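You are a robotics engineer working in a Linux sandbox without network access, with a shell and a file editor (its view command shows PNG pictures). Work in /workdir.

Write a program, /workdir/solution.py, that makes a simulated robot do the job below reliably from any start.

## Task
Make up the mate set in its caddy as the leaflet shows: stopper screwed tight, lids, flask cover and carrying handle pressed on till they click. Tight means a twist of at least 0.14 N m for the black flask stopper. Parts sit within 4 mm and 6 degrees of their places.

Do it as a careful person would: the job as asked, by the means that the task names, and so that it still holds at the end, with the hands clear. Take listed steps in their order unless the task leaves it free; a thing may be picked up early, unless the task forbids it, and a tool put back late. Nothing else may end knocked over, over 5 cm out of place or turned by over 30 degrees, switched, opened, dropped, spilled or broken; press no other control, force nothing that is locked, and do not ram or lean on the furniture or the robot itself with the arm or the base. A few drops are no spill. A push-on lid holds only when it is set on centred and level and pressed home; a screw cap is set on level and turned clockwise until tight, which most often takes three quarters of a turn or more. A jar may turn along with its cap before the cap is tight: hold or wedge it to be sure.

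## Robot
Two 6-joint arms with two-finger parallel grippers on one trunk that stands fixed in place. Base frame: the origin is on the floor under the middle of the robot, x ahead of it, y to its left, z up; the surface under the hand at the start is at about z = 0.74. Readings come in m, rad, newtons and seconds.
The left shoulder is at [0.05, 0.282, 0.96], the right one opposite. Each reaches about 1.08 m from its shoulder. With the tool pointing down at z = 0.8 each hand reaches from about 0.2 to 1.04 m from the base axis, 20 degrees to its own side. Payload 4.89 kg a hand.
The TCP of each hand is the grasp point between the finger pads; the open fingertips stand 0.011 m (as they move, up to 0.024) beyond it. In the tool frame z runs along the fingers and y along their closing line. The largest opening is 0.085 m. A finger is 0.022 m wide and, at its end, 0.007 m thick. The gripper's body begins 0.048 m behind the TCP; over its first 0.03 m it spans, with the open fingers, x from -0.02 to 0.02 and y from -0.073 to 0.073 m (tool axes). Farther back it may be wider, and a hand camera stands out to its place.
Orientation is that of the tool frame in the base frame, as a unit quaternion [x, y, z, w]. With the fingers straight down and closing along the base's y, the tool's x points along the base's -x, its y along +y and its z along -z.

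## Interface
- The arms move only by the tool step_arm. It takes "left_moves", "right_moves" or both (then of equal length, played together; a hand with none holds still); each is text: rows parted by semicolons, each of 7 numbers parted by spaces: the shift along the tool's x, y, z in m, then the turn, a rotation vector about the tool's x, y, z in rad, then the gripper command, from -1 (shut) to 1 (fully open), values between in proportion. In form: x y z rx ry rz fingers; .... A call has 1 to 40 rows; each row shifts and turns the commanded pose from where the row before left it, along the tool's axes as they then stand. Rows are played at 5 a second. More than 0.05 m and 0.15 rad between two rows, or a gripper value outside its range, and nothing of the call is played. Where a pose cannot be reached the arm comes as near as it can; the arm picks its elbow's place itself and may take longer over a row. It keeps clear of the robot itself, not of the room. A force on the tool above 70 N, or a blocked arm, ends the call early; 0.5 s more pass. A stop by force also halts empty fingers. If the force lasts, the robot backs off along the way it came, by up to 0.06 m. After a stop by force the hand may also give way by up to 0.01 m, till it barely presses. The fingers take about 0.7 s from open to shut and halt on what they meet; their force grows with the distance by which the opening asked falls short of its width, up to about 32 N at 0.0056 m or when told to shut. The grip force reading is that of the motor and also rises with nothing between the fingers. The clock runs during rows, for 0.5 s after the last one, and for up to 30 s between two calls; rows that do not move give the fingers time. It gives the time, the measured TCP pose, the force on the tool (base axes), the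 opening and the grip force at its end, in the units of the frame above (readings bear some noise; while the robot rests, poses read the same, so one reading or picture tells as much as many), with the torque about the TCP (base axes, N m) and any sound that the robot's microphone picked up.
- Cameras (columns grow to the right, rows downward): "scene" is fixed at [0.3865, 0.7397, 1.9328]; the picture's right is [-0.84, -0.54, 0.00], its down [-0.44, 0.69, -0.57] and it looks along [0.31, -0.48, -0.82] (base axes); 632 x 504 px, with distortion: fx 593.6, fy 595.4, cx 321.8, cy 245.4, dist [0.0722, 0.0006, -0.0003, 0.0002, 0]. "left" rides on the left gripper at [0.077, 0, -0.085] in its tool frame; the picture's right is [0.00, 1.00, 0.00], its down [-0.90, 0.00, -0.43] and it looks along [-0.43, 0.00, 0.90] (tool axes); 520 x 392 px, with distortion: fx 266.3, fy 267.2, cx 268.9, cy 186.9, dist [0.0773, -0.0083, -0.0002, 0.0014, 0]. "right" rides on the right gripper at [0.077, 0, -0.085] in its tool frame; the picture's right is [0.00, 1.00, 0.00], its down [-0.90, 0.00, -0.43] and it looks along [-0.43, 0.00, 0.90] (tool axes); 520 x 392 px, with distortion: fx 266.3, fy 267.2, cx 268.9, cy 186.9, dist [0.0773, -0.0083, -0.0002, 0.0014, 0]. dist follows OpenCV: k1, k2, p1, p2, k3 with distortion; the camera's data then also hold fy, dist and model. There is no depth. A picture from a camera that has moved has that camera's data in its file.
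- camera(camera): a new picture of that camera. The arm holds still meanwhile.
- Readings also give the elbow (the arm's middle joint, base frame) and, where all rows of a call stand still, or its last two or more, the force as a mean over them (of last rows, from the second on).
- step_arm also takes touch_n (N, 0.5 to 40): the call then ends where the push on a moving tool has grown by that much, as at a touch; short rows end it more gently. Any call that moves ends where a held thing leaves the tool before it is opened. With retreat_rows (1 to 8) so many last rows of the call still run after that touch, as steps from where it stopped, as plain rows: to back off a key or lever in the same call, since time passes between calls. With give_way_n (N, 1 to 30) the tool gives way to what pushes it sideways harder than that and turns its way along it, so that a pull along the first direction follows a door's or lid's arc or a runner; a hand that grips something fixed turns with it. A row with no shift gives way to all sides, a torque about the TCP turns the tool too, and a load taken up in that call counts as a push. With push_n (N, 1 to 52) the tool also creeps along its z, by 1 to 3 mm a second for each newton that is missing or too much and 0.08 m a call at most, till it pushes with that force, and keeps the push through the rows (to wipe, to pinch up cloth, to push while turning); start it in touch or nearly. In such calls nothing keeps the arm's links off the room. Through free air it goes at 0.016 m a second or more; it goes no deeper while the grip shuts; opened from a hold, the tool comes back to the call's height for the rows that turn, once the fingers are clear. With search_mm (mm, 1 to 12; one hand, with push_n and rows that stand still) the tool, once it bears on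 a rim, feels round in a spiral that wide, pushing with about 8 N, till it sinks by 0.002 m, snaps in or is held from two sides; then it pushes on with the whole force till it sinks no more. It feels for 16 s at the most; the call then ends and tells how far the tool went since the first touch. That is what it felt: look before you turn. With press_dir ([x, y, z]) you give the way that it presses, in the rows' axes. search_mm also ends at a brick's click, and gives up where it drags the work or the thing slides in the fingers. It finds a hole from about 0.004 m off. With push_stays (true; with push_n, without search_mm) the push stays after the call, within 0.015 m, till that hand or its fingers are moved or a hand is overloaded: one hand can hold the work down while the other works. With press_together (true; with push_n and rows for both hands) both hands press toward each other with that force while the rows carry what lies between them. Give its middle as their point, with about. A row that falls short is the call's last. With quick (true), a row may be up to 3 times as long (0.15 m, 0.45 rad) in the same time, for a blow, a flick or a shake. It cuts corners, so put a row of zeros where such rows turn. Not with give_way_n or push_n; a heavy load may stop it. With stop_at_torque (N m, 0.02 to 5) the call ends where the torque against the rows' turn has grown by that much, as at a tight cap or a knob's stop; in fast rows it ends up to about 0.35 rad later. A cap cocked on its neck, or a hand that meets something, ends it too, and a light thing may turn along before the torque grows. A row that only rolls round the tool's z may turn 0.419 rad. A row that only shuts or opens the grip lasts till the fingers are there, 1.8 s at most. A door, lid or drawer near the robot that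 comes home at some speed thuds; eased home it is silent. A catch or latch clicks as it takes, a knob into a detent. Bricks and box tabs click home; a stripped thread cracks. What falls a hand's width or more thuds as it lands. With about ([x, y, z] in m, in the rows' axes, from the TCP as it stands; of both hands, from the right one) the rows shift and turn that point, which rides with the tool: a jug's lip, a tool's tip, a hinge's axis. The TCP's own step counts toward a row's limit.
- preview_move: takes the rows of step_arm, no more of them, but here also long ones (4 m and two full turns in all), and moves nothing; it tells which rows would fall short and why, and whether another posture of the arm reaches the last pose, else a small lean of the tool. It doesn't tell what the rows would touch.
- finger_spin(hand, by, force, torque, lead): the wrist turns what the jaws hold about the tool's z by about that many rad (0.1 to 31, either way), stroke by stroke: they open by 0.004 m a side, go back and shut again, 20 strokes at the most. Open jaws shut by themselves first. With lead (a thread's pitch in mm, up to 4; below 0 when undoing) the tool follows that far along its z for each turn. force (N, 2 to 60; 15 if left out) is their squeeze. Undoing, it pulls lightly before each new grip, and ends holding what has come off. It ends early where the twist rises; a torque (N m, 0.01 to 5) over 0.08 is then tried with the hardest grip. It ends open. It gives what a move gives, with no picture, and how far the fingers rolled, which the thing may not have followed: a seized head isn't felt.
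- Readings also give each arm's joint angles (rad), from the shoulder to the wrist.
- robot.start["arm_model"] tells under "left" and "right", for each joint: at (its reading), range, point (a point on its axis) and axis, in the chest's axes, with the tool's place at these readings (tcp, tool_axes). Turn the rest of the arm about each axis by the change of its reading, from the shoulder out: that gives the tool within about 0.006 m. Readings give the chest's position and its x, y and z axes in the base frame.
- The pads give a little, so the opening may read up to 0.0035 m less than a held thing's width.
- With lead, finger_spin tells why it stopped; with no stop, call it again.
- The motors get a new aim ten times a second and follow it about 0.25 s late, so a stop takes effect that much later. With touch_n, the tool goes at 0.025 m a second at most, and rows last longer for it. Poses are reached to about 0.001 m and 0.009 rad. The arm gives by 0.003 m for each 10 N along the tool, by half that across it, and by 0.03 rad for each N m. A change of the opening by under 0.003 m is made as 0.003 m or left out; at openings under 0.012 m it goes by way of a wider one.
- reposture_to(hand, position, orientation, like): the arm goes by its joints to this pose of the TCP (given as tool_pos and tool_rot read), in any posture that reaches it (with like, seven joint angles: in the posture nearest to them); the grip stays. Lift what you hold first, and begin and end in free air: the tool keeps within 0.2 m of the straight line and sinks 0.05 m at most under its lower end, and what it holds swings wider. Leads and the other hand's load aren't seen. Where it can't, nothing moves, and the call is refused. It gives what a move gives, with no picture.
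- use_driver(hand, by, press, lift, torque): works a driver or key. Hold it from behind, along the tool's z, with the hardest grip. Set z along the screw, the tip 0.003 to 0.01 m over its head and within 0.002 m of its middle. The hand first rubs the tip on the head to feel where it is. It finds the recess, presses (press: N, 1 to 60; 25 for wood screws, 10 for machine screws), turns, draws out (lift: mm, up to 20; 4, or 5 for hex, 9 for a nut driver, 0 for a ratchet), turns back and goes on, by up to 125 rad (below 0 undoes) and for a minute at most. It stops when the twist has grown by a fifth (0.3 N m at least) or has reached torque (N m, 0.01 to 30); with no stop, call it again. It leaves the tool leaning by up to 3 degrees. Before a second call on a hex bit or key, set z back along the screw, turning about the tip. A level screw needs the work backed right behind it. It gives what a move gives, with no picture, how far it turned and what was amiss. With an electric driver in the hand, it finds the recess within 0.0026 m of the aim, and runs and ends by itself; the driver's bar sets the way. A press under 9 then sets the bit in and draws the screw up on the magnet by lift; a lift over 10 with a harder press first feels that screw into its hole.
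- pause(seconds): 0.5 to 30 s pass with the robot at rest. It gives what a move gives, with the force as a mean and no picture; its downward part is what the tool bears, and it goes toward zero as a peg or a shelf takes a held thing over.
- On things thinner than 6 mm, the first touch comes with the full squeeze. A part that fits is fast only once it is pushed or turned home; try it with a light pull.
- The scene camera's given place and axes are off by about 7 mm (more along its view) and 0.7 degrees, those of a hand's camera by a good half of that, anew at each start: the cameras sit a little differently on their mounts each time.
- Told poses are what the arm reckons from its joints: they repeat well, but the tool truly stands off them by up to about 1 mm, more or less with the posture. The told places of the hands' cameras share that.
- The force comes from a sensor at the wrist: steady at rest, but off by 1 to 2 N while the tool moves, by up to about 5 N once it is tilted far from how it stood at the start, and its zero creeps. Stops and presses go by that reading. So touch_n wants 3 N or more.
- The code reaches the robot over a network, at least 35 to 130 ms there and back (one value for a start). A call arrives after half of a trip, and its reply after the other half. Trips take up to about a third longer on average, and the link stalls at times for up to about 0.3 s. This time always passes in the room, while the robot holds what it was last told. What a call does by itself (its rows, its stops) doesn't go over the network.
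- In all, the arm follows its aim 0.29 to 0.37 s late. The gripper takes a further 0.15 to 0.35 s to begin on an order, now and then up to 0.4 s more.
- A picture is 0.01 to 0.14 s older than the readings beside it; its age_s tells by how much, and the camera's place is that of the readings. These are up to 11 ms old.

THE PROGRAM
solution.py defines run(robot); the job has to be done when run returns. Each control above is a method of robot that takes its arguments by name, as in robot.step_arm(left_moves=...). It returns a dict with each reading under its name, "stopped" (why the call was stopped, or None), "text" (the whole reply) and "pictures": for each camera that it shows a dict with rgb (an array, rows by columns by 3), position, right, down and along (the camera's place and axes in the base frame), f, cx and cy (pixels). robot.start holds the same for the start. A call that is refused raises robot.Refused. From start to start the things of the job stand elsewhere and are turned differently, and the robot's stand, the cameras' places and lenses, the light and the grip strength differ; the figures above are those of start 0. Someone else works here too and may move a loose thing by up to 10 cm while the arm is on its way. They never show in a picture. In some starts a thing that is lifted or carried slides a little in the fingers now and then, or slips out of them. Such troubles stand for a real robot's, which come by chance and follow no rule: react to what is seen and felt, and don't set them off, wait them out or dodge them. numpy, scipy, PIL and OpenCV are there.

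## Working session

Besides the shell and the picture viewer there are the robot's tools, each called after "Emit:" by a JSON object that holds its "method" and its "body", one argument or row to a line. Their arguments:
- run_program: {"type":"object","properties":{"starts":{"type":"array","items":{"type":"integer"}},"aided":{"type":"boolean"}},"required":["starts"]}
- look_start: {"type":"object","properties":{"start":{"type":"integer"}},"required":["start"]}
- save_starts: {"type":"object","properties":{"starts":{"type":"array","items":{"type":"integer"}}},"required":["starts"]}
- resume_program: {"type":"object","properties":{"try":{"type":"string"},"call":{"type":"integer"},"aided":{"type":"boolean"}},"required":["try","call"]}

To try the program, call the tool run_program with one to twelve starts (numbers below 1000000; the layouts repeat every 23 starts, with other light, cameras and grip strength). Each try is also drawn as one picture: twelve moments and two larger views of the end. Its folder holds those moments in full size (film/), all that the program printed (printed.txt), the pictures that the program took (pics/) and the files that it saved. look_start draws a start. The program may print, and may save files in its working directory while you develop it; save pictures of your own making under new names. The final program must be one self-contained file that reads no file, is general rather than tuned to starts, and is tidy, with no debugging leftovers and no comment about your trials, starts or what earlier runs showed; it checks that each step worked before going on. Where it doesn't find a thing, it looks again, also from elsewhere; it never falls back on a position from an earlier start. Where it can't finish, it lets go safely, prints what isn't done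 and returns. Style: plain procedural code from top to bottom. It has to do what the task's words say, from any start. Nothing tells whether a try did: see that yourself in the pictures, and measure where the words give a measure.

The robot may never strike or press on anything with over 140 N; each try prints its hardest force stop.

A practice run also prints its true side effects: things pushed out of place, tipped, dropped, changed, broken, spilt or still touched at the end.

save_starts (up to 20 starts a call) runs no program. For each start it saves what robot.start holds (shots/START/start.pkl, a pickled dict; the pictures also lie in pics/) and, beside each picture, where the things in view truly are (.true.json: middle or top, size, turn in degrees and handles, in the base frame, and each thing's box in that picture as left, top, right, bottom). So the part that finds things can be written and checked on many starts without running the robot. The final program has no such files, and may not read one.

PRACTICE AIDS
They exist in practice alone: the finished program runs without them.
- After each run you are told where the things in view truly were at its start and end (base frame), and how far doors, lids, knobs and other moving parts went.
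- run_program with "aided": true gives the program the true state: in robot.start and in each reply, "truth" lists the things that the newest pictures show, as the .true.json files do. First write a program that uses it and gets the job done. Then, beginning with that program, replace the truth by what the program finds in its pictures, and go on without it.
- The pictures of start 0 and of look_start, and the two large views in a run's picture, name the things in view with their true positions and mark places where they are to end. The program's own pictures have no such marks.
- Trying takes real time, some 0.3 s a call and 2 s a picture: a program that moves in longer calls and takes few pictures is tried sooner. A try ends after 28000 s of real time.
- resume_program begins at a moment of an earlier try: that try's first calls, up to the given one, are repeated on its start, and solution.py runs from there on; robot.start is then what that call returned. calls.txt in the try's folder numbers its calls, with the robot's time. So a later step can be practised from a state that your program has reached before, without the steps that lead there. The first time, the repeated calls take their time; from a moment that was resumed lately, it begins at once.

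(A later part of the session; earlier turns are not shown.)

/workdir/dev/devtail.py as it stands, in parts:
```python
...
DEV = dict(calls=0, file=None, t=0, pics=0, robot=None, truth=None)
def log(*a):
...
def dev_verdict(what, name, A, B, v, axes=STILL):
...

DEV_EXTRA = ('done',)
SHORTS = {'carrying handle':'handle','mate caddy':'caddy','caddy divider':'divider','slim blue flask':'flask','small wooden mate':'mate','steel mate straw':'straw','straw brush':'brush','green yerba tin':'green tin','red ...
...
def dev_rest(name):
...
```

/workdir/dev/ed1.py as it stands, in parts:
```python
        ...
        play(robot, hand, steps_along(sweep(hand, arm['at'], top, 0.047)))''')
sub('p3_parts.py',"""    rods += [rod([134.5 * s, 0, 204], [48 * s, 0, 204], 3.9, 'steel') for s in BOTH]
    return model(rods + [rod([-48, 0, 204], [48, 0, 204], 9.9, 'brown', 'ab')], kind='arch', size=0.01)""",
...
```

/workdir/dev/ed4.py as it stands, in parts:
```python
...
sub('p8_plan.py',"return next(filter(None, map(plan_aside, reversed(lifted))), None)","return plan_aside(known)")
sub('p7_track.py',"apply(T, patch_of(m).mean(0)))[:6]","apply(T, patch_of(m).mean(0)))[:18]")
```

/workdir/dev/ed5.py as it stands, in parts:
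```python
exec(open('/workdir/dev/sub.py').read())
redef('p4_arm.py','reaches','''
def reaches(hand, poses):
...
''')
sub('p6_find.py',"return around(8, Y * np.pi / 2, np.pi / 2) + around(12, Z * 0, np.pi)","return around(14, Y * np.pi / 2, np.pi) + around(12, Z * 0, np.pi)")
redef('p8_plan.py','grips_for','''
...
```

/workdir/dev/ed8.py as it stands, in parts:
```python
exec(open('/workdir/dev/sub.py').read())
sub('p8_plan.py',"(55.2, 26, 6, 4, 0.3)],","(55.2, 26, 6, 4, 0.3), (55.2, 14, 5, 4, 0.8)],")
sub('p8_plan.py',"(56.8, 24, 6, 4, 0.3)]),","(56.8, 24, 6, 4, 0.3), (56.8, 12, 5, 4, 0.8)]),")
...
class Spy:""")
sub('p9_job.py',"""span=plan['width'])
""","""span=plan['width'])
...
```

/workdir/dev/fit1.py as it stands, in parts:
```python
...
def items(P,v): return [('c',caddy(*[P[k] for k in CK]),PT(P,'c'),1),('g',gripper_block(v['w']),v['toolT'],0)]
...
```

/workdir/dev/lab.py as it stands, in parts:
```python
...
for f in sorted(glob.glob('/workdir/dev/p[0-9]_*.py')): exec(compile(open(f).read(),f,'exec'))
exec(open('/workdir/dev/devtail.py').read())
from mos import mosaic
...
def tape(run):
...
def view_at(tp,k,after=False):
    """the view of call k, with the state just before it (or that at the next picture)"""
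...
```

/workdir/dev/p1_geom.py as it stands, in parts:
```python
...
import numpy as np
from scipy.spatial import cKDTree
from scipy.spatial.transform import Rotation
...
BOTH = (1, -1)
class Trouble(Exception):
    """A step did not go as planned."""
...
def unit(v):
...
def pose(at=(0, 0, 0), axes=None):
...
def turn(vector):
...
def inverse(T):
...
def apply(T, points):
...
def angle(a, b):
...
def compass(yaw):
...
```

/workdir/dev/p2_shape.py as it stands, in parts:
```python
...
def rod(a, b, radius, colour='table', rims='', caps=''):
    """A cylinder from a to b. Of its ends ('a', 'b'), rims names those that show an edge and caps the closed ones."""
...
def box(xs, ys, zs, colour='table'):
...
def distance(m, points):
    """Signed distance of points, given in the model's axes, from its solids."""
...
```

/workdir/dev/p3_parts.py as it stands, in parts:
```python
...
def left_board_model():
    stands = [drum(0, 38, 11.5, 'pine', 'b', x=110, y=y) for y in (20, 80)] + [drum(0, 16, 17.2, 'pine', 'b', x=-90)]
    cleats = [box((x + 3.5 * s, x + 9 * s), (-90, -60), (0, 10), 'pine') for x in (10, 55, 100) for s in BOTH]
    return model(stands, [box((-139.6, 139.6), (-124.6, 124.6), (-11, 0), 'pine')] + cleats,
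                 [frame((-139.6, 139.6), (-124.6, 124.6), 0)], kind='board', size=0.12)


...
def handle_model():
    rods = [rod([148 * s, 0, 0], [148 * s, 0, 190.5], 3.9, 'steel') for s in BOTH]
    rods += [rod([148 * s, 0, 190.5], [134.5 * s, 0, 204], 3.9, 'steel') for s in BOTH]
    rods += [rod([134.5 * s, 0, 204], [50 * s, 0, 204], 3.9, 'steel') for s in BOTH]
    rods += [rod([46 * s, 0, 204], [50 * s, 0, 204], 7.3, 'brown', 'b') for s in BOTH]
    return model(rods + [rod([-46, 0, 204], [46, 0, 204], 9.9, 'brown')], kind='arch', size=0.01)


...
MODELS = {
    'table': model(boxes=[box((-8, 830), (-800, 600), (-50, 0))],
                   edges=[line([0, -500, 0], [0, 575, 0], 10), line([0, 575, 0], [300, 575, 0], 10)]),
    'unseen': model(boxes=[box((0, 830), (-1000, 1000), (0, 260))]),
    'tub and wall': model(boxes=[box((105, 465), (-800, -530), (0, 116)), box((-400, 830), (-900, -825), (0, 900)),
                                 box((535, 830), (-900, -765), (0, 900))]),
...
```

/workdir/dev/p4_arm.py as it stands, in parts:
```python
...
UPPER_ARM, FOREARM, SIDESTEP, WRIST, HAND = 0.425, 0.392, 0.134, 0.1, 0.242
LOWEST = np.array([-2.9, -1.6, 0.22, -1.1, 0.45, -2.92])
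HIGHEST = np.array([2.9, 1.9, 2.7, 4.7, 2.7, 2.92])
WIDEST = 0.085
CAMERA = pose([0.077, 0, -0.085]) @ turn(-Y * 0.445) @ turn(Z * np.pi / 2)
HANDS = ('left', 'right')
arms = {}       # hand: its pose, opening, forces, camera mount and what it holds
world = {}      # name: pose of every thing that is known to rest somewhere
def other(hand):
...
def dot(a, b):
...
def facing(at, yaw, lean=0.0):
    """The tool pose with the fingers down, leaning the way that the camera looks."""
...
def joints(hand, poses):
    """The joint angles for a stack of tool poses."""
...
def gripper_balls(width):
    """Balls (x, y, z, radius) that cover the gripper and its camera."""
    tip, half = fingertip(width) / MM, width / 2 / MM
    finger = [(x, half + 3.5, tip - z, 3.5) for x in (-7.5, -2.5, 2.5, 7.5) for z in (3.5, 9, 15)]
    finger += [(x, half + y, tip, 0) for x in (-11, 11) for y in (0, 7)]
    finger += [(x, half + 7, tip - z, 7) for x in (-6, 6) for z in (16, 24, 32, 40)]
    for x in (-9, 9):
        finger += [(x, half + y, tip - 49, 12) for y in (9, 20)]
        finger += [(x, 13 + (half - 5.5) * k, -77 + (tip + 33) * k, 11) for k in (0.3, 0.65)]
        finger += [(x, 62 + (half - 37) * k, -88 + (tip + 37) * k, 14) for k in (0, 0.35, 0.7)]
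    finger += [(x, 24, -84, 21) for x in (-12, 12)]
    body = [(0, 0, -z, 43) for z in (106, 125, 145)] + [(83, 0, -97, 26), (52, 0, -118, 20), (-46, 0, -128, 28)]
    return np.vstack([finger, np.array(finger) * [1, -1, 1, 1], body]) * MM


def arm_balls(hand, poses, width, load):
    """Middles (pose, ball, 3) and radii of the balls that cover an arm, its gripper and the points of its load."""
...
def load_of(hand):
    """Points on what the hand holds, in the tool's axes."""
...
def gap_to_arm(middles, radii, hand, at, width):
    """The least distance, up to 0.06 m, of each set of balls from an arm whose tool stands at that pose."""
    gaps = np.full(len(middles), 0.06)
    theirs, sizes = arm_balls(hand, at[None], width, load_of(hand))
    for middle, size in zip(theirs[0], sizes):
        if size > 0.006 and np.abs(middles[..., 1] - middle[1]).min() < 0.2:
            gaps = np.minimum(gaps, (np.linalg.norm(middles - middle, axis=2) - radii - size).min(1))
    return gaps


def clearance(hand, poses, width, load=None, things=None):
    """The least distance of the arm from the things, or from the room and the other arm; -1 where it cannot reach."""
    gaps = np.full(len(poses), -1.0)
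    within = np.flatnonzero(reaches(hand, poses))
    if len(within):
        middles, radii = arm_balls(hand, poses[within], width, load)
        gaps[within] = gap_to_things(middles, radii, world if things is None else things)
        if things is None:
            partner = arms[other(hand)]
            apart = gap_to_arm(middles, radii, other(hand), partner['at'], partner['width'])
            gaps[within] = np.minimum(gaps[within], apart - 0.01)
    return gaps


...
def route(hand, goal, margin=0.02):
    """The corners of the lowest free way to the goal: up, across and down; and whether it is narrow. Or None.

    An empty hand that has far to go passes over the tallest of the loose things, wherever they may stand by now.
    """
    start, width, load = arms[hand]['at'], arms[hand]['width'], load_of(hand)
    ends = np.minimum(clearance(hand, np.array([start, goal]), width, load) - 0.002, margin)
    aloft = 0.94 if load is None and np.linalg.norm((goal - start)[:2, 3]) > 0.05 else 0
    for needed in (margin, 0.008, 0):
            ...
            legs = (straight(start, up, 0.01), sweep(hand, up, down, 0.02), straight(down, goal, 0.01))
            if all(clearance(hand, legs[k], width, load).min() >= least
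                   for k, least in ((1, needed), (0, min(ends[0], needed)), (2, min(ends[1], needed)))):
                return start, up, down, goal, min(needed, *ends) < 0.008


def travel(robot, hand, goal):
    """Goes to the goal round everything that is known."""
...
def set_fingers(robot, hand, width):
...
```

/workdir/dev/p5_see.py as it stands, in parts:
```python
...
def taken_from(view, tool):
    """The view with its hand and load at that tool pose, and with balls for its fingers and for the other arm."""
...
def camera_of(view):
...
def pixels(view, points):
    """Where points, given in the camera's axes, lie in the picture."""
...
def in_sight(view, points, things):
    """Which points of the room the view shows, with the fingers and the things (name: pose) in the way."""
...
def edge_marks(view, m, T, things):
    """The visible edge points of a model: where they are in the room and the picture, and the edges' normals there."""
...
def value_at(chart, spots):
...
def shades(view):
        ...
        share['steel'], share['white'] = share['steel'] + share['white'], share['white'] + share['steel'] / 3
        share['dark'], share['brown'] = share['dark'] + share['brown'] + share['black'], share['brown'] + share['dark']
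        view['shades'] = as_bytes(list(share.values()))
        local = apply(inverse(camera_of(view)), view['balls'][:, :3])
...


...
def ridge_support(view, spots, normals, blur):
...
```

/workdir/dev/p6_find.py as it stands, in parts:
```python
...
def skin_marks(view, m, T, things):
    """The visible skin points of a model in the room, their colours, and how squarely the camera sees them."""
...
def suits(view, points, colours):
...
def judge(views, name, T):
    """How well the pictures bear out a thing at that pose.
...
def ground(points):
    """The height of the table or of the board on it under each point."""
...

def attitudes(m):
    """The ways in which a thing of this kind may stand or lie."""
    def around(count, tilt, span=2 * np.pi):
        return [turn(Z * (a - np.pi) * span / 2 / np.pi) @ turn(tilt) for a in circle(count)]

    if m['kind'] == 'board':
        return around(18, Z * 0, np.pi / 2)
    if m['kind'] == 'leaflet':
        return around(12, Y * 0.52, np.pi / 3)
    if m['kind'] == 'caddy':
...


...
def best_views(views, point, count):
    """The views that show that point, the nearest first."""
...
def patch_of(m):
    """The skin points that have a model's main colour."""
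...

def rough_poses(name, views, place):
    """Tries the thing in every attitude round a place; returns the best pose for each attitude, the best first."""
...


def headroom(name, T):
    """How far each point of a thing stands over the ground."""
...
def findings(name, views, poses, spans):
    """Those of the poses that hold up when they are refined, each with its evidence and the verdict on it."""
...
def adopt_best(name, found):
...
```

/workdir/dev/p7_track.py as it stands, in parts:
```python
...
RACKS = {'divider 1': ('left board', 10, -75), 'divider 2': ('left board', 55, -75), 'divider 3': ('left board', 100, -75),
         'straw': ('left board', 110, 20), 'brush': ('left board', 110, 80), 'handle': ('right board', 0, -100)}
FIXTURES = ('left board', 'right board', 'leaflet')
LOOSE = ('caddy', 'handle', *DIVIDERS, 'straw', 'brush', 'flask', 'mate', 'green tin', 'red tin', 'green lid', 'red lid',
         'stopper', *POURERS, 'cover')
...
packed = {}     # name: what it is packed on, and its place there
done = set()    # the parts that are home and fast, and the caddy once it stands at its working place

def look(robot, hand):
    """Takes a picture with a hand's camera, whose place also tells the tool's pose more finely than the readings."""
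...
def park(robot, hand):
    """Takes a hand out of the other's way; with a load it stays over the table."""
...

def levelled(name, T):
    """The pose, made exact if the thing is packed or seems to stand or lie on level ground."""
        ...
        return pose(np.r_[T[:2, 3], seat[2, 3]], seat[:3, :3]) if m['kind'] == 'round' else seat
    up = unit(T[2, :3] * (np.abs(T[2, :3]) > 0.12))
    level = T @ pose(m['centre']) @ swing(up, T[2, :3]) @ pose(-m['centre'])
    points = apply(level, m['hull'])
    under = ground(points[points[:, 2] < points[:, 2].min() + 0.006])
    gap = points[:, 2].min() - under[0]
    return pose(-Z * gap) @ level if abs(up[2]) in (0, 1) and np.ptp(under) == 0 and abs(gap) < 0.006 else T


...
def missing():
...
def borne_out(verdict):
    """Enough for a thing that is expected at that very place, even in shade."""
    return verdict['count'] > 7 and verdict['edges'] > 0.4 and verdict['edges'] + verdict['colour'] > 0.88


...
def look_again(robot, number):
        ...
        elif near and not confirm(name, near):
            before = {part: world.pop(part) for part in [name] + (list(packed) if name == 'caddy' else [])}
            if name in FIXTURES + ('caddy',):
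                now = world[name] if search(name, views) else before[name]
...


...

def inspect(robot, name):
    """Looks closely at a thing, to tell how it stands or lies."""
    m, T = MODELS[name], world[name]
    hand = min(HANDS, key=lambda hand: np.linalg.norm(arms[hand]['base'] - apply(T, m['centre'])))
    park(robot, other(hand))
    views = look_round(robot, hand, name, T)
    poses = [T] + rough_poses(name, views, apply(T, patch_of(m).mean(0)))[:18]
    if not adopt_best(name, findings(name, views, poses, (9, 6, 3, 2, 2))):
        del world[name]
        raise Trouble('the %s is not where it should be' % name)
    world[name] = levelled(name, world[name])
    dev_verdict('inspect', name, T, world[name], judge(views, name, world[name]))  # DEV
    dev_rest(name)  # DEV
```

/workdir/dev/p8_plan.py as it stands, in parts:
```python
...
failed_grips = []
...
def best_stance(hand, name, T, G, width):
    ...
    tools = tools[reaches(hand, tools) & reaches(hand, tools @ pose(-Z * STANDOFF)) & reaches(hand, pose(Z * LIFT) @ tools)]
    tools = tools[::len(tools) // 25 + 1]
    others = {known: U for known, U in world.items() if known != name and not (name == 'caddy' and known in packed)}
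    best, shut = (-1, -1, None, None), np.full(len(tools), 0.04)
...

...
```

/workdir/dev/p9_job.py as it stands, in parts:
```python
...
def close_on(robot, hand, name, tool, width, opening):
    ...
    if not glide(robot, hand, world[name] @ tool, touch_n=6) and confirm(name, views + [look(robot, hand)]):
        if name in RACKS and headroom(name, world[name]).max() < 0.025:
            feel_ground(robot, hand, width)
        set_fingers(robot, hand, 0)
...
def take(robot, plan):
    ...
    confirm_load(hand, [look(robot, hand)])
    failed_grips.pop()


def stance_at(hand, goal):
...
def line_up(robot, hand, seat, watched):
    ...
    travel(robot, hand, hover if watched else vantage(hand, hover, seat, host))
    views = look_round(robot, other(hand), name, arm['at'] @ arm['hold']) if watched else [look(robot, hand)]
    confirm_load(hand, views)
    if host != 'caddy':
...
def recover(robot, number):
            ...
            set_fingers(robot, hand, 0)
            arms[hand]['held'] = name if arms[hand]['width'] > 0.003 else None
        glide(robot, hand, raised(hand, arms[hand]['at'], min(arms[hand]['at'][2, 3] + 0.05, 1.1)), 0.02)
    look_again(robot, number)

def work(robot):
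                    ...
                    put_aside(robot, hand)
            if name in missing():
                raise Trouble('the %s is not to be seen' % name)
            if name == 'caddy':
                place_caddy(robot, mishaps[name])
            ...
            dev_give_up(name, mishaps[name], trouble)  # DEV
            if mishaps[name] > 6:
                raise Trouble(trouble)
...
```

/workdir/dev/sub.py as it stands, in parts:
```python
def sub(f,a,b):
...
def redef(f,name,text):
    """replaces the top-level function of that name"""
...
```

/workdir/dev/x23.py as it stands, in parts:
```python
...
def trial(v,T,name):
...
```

```bash
cd /workdir/dev; mkdir -p ../backup; tar czf ../backup/src_$(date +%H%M).tgz p[0-9]_*.py devtail.py; cat > ed9.py <<'E'
exec(open('/workdir/dev/sub.py').read())
sub('p1_geom.py','from scipy.spatial import cKDTree','from scipy.optimize import linprog\nfrom scipy.spatial import cKDTree')
sub('p3_parts.py',"cleats = [box((x + 3.5 * s, x + 9 * s), (-90, -60), (0, 10), 'pine')","cleats = [box((x + 3.5 * s, x + 8.7 * s), (-89.5, -60.5), (0, 17), 'pine')")
sub('p3_parts.py',"[148 * s, 0, 190.5], 3.9, 'steel') for s in BOTH]\n    rods += [rod([148 * s, 0, 190.5], [134.5","[148 * s, 0, 190.5], 3.9, 'steel', 'a') for s in BOTH]\n    rods += [rod([148 * s, 0, 190.5], [134.5")
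sub('p4_arm.py',"""    body = [(0, 0, -z, 43) for z in (106, 125, 145)] + [(83, 0, -97, 26), (52, 0, -118, 20), (-46, 0, -128, 28)]
""","""    finger += [(-45, 7, -z, 15.5) for z in (93, 113)]
    body = [(0, 0, -z, 43) for z in (106, 125, 145)] + [(83, 0, -97, 26), (52, 0, -118, 20)]
""")
redef('p4_arm.py','reaches','''
def reaches(hand, poses, slack=0):
    """Whether the arm takes those poses within its joints' ranges, with its wrist clear of the robot's body."""
    q = joints(hand, poses)
    out = UPPER_ARM * np.sin(q[..., 1]) + FOREARM * np.sin(q[..., 1] + q[..., 2])
    return ((q > LOWEST - slack) & (q < HIGHEST + slack)).all(-1) & (out > 0.215 - 0.1 * slack)
''')
sub('p4_arm.py',"def clearance(hand, poses, width, load=None, things=None):","def clearance(hand, poses, width, load=None, things=None, slack=0):")
sub('p4_arm.py',"within = np.flatnonzero(reaches(hand, poses))","within = np.flatnonzero(reaches(hand, poses, slack))")
sub('p4_arm.py',"""    start, width, load = arms[hand]['at'], arms[hand]['width'], load_of(hand)
    ends = np.minimum(clearance(hand, np.array([start, goal]), width, load) - 0.002, margin)
""","""    start, load = arms[hand]['at'], load_of(hand)
    gaps = functools.partial(clearance, hand, width=arms[hand]['width'], load=load, slack=0.045)
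    ends = np.minimum(gaps(np.array([start, goal])) - 0.002, margin)
""")
sub('p4_arm.py',"""            if all(clearance(hand, legs[k], width, load).min() >= least
                   for k, least in ((1, needed), (0, min(ends[0], needed)), (2, min(ends[1], needed)))):
""","""            if all(gaps(legs[k]).min() >= least for k, least in ((1, needed), (0, min(ends[0], needed)), (2, min(ends[1], needed)))):
""")
sub('p4_arm.py','''stands at that pose."""
    gaps = np.full(len(middles), 0.06)
    theirs, sizes = arm_balls(hand, at[None], width, load_of(hand))
''','''stands at that pose.

    The upper arms are given a wider berth.
    """
    gaps = np.full(len(middles), 0.06)
    theirs, sizes = arm_balls(hand, at[None], width, load_of(hand))
    radii, sizes = (values + 0.025 * (values >= 0.07) for values in (radii, sizes))
''')
sub('p5_see.py',"""        share['dark'], share['brown'] = share['dark'] + share['brown'] + share['black'], share['brown'] + share['dark']
""","""        dark, brown, black = share['dark'], share['brown'], share['black']
        share.update(dark=dark + brown + black, brown=brown + dark, black=black + 0.7 * dark)
""")
sub('p7_track.py',"verdict['edges'] + verdict['colour'] > 0.88","verdict['edges'] + max(verdict['colour'], verdict['weakest'] - 0.2) > 0.88")
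sub('p8_plan.py',"""    tools = tools[::len(tools) // 25 + 1]
""","""    tools = tools[(tools @ CAMERA)[:, 2, 3] > world['table'][2, 3] + 0.02]
    tools = tools[::len(tools) // 25 + 1]
""")
# thin things rest exactly
sub('p7_track.py','''def levelled(name, T):''','''def bedded(name, T):
    """The nearest pose in which a thing rests on the ground alone, if it is that near to one; or None."""
    middle = apply(T, MODELS[name]['centre'])
    x, y, _ = (apply(T, MODELS[name]['hull']) - middle).T
    rises = np.c_[np.ones(len(x)), y, -x]
    change = linprog([1, 0, 0], -rises, headroom(name, T), bounds=[(-0.01, 0.01), (-0.15, 0.15), (-0.15, 0.15)]).x
    if change is not None and np.abs(rises @ change).max() < 0.008:
        return pose(middle + Z * change[0]) @ turn(np.r_[change[1:], 0]) @ pose(-middle) @ T


def levelled(name, T):''')
sub('p7_track.py',"""    up = unit(T[2, :3] * (np.abs(T[2, :3]) > 0.12))
""","""    up = unit(T[2, :3] * (np.abs(T[2, :3]) > 0.12))
    lying = bedded(name, T) if name in RACKS and abs(up[2]) < 0.5 else None
    if lying is not None:
        return lying
""")
sub('p9_job.py',"""        if name in RACKS and headroom(name, world[name]).max() < 0.025:
""","""        tips = apply(arm['at'], gripper_balls(width)[gripper_balls(width)[:, 3] == 0, :3])
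        if name in RACKS and (tips[:, 2] - ground(tips)).min() < 0.005:
""")
# wide search
redef('p6_find.py','settle','''
def skyline(things):
    """A function like ground, for which the tops of the things (name: pose) count as ground too."""
    step, corner = 0.003, np.array([0.5, -0.8])
    chart = np.zeros((300, 600))
    for name, T in things.items():
        hull = apply(T, MODELS[name]['hull'])
        points = np.stack(np.meshgrid(*map(np.arange, hull.min(0), hull.max(0) + step, [step] * 3)), -1).reshape(-1, 3)
        points = points[distance(MODELS[name], apply(inverse(T), points)) < 0.001]
        np.maximum.at(chart, tuple(np.clip(np.rint((points[:, :2] - corner) / step), 0, [299, 599]).astype(int).T), points[:, 2])
    return lambda points: np.maximum(ground(points), value_at(chart.T, (points[..., :2] - corner) / step))


def settle(m, R, point, places, floor=ground):
    """Poses of a model, turned by R, that rest on the floor with that point of the model over each of the places."""
    hull = (m['hull'] - point) @ R[:3, :3].T
    feet = hull[hull[:, 2] < hull[:, 2].min() + (0.012 if floor is ground else 0.1)]
    feet = np.vstack([feet[::len(feet) // (40 if floor is ground else 120) + 1], feet[feet[:, 2].argmin()]])
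    poses = np.tile(R, (len(places), 1, 1))
    poses[:, :3, 3] = places - R[:3, :3] @ point
    poses[:, 2, 3] += (floor(places[:, None] + feet) - places[:, None, 2] - feet[:, 2]).max(1)
    return poses
''')
sub('p6_find.py','''def attitudes(m):
    """The ways in which a thing of this kind may stand or lie."""
    def around(count, tilt, span=2 * np.pi):
        return [turn(Z * (a - np.pi) * span / 2 / np.pi) @ turn(tilt) for a in circle(count)]

''','''def around(count, tilt, span=2 * np.pi):
    return [turn(Z * (a - np.pi) * span / 2 / np.pi) @ turn(tilt) for a in circle(count)]


def attitudes(m):
    """The ways in which a thing of this kind may stand or lie."""
''')
redef('p6_find.py','rough_trials','') if 'def rough_trials' in open('p6_find.py').read() else 0
redef('p6_find.py','rough_poses','''
def rough_trials(name, views, place, turns, floor=ground):
    """Tries the thing in each of the attitudes round a place; gives the best score for each, with its pose."""
    m = MODELS[name]
    patch = patch_of(m)
    anchor = patch.mean(0)
    span = np.clip(0.5 * np.linalg.norm(patch - anchor, axis=1).max(), 0.02 if floor is ground else 0.03, 0.06)
    ticks = np.linspace(-span, span, 2 * int(np.clip(span / 0.0039, 4, 9)) + 1)
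    places = place + np.stack(np.meshgrid(ticks, ticks, 0), -1).reshape(-1, 3)
    trials = []
    for R in turns:
        poses = settle(m, R, anchor, places, floor)
        if m['kind'] == 'board':
            poses[:, 2, 3] = world['table'][2, 3] + 0.011
        T, scores = poses[len(poses) // 2], np.zeros(len(poses))
        shifts = poses[:, None, :3, 3] - T[:3, 3]
        for view in views:
            points, _, normals = edge_marks(view, m, T, {name: T})
            skip = len(points) // 50 + 1
            spots = pixels(view, apply(inverse(camera_of(view)), points[::skip] + shifts))
            blur = 2 + (span > 0.05) + 2 * (np.linalg.norm(camera_of(view)[:3, 3] - place) < 0.3)
            scores += (ridge_support(view, spots, normals[::skip], int(blur)) - 0.25).sum(1) * skip
            points, colours, square = skin_marks(view, m, T, {name: T})
            skip = len(points) // 40 + 1
            scores += (suits(view, points[::skip] + shifts, colours[::skip]) - 0.5) @ square[::skip] * skip
        trials.append((scores.max(), poses[scores.argmax()]))
    return trials


def best_first(trials):
    return [T for _, T in sorted(trials, key=lambda trial: -trial[0])]


def rough_poses(name, views, place):
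    """Poses in which the thing may stand or lie on the ground at a place, the likeliest first."""
    return best_first(rough_trials(name, views, place, attitudes(MODELS[name])))


def odd_poses(name, views, place):
    """Poses in which the thing may lean or stand on others in the neighbourhood of a place, the likeliest first."""
    m = MODELS[name]
    floor = skyline({known: world[known] for known in LOOSE + FIXTURES[:2] if known in world and known not in (name, 'handle')})
    count, axis = int(np.clip(m['reach'] / 0.0025, 12, 48)), X if m['kind'] == 'arch' else Y
    turns = attitudes(m) + [R for tilt in (0.4, 0.8, 1.2, 1.95, 2.35, 2.75) for R in around(count, axis * tilt)]
    places = [place + [x, y, 0] for x in (-0.06, 0, 0.06) for y in (-0.06, 0, 0.06)]
    return best_first([trial for near in places for trial in sorted(rough_trials(name, views, near, turns, floor), key=lambda t: -t[0])[:8]])
''')
redef('p7_track.py','look_round','''
def look_round(robot, hand, points, things):
    """Pictures of those points of the room, past the things, from up to three sides."""
    middle, views = (points.min(0) + points.max(0)) / 2, []
    reach = np.linalg.norm(points - middle, axis=1).max()
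    tools = np.array([facing(middle, yaw, lean) @ pose(-Z * (back + reach))
                      for yaw in circle(12) for lean in (0, 0.35, 0.7, 1.05) for back in (0.09, 0.2)])
    set_fingers(robot, hand, WIDEST)
    tools = tools[clearance(hand, tools, WIDEST) > 0.025]
    shares = np.array([in_sight(taken_from(arms[hand]['view'], U), points, things).mean() for U in tools])
    rays = (tools @ CAMERA)[:, :3, 3] - middle
    merits = shares ** 3 * rays[:, 2] / dot(rays, rays) ** 1.5
    rays /= np.linalg.norm(rays, axis=1, keepdims=True)
    while len(views) < 3 and merits.any():
        k = merits.argmax()
        if route(hand, tools[k]):
            travel(robot, hand, tools[k])
            views.append(look(robot, hand))
            merits *= np.minimum(np.linalg.norm(rays - rays[k], axis=1), 0.8)
        merits[k] = 0
    if not views:
        raise Trouble('there is no way to take a close look')
    return views


def close_views(robot, name, points):
    """Pictures of points at which a thing is expected, by the nearer hand."""
    hand = min(HANDS, key=lambda hand: np.linalg.norm(arms[hand]['base'] - points.mean(0)))
    park(robot, other(hand))
    return look_round(robot, hand, points, {known: T for known, T in world.items() if known != name})
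''')
redef('p7_track.py','inspect','''
def inspect(robot, name):
    """Looks closely at a thing, to tell how it stands or lies. If it is not clearly there, also where it was lost."""
    m, found, spans = MODELS[name], [], (9, 6, 3, 2, 2)
    if name in world:
        T = world[name]
        views = close_views(robot, name, apply(T, m['hull'][::4]))
        found += findings(name, views, [T] + rough_poses(name, views, apply(T, patch_of(m).mean(0)))[:18], spans)
    if name in lost and not any(finding['edges'] > 0.5 and finding['weakest'] > 0.4 for finding in found):
        world.pop(name, None)
        place = np.r_[lost[name][:2], world['table'][2, 3] + 0.05]
        views = close_views(robot, name, np.array([place + compass(a) * out for a in circle(12) for out in (0.03, 0.08)]))
        found += findings(name, views, odd_poses(name, views, place)[:40], spans)
        log('hunt', [(round(f['evidence']), round(f['edges'], 2)) for f in found])  # DEV
    if not adopt_best(name, found):
        world.pop(name, None)
        raise Trouble('the %s is not to be seen' % name)
    world[name] = levelled(name, world[name])
    dev_verdict('inspect', name, world[name], world[name], judge(views, name, world[name]))  # DEV
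    dev_rest(name)  # DEV
''')
sub('p7_track.py',"done = set() ","lost = {}       # name: where a part was when it slipped or went missing\ndone = set() ")
sub('p7_track.py',"""            before = {part: world.pop(part) for part in [name] + (list(packed) if name == 'caddy' else [])}
""","""            lost.setdefault(name, apply(world[name], MODELS[name]['centre']))
            before = {part: world.pop(part) for part in [name] + (list(packed) if name == 'caddy' else [])}
""")
sub('p9_job.py',"""    failed_grips.pop()
""","""    failed_grips.pop()
    lost.pop(name, None)
""")
sub('p9_job.py',"""    views = look_round(robot, other(hand), name, arm['at'] @ arm['hold']) if watched else [look(robot, hand)]
""","""    if watched:
        rim = apply(world[host], MODELS[host]['edges'][::2, :3])
        rim = rim[np.linalg.norm(rim - apply(seat, Z * entry), axis=1) < 0.06]
        views = look_round(robot, other(hand), np.vstack([apply(arm['at'], load_of(hand)), rim]), world)
    else:
        views = [look(robot, hand)]
""")
sub('p9_job.py',"""            arms[hand]['held'] = name if arms[hand]['width'] > 0.003 else None
""","""            arms[hand]['held'] = name if arms[hand]['width'] > 0.003 else None
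            lost[name] = apply(arms[hand]['at'] @ arms[hand]['hold'], MODELS[name]['centre'])
""")
sub('p9_job.py',"""            if name in missing():
                raise Trouble('the %s is not to be seen' % name)
""","""            if name in missing():
                inspect(robot, name)
""")
sub('p9_job.py',"if mishaps[name] > 6:","if mishaps[name] > 8:")
sub('devtail.py',"DEV_EXTRA = ('done',)","DEV_EXTRA = ('done', 'lost')")
E
python ed9.py; export OMP_NUM_THREADS=1 OPENBLAS_NUM_THREADS=1; cat > x60.py <<'E'
exec(open('/workdir/dev/lab.py').read())
tp=tape('025_start30'); V=[view_at(tp,k) for k in tp if tp[k][1]=='camera' and 316<k<400]
view_at(tp,370); kk=312; p=np.array(tp[kk][3]['left_tool_pos']); print(p); place=np.r_[p[:2],0.79]
near=best_views(V,place,4); t=time.time(); P=odd_poses('mate',near,place); print(time.time()-t,len(P)); F=findings('mate',near,P[:40],(9,6,3,2,2)); print(time.time()-t)
for f in sorted(F,key=lambda f:-f['evidence'])[:5]: print(apply(f['pose'],MODELS['mate']['centre'])*1000,np.degrees(angle(f['pose'][:3,2],Z)).round(),{k:round(v,2) for k,v in f.items() if k!='pose'})
tp=tape('025_start54'); view_at(tp,972); T=world['straw']; U=levelled('straw',T)
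print(apply(T,MODELS['straw']['centre'])*1000,apply(U,MODELS['straw']['centre'])*1000,np.degrees(angle(U[:3,2],Z)),[t for t in tp[972][3]['truth'] if 'straw' in t['name']] if isinstance(tp[972][3]['truth'],list) else [(t['centre'],t['tilt']) for t in tp[972][3]['truth']['things'] if 'steel mate' in t['name']])
E
python x60.py
```

```text
[0.7 0.1 0.9]
21.341832399368286 72
23.531723499298096
[739.  202.7 826.1] 0.0 {'count': 438, 'edges': np.float64(0.79), 'colour': np.float64(0.87), 'weakest': np.float64(0.71), 'evidence': np.float64(51.12)}
[739.1 202.9 826.2] 2.0 {'count': 432, 'edges': np.float64(0.66), 'colour': np.float64(0.84), 'weakest': np.float64(0.62), 'evidence': np.float64(37.06)}
[739.5 202.9 826.1] 2.0 {'count': 429, 'edges': np.float64(0.65), 'colour': np.float64(0.83), 'weakest': np.float64(0.59), 'evidence': np.float64(35.51)}
[741.1 203.3 826.6] 3.0 {'count': 430, 'edges': np.float64(0.61), 'colour': np.float64(0.84), 'weakest': np.float64(0.52), 'evidence': np.float64(30.7)}
[739.8 205.1 825.1] 5.0 {'count': 416, 'edges': np.float64(0.56), 'colour': np.float64(0.83), 'weakest': np.float64(0.42), 'evidence': np.float64(23.98)}
[1025.1  270.3  754.1] [1025.1  270.3  750.2] 95.24045746571687 [{'name': 'steel mate straw', 'centre': [1.024, 0.272, 0.751], 'size': [0.014, 0.014, 0.15], 'yaw': -97.0, 'tilt': 96, 'foot_top_z': [0.734, 0.768]}, {'name': 'straw brush', 'centre': [0.934, 0.338, 0.814], 'size': [0.014, 0.014, 0.125], 'yaw': -93.0, 'tilt': 0, 'foot_top_z': [0.751, 0.876]}]
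```

```bash
cd /workdir; ls dev | head -100; wc -l dev/p*.py
```

```text
all3.sh
allplan.sh
base.py
build.py
calib0.py
ctx.sh
devtail.py
e_go.py
e_probe.py
e_screw.py
e_survey.py
e_tw.py
ed1.py
ed2.py
ed3.py
ed4.py
ed5.py
ed6.py
ed7.py
ed8.py
ed9.py
fit1.pkl
fit1.py
fit1b.pkl
fit1b.py
fit2.py
fit3.pkl
fit3.py
lab.py
lg.sh
mos.py
p1_geom.py
p2_shape.py
p3_parts.py
p4_arm.py
p5_see.py
p6_find.py
p7_track.py
p8_plan.py
p9_job.py
pic.py
pk.py
refine.py
shapefit.py
show.sh
st.py
state.pkl
sub.py
surveys
t_survey.py
tr.sh
x1.pkl
x1.py
x10.py
x11.py
x12.py
x13.py
x2.py
x20.py
x21.py
x22.py
x23.py
x24.py
x25.py
x26.py
x27.py
x28.py
x29.py
x3.py
x30.py
x31.py
x32.py
x33.py
x34.py
x35.py
x36.py
x37.py
x38.py
x4.py
x40.py
x41.py
x42.py
x43.py
x44.py
x45.py
x46.py
x47.py
x48.py
x49.py
x5.py
x50.py
x51.py
x52.py
x53.py
x54.py
x55.py
x6.pkl
x6.py
x60.py
x61.py
    88 dev/p1_geom.py
   133 dev/p2_shape.py
    87 dev/p3_parts.py
   263 dev/p4_arm.py
   250 dev/p5_see.py
   264 dev/p6_find.py
   275 dev/p7_track.py
   238 dev/p8_plan.py
   472 dev/p9_job.py
    15 dev/pic.py
    17 dev/pk.py
  2102 total
```

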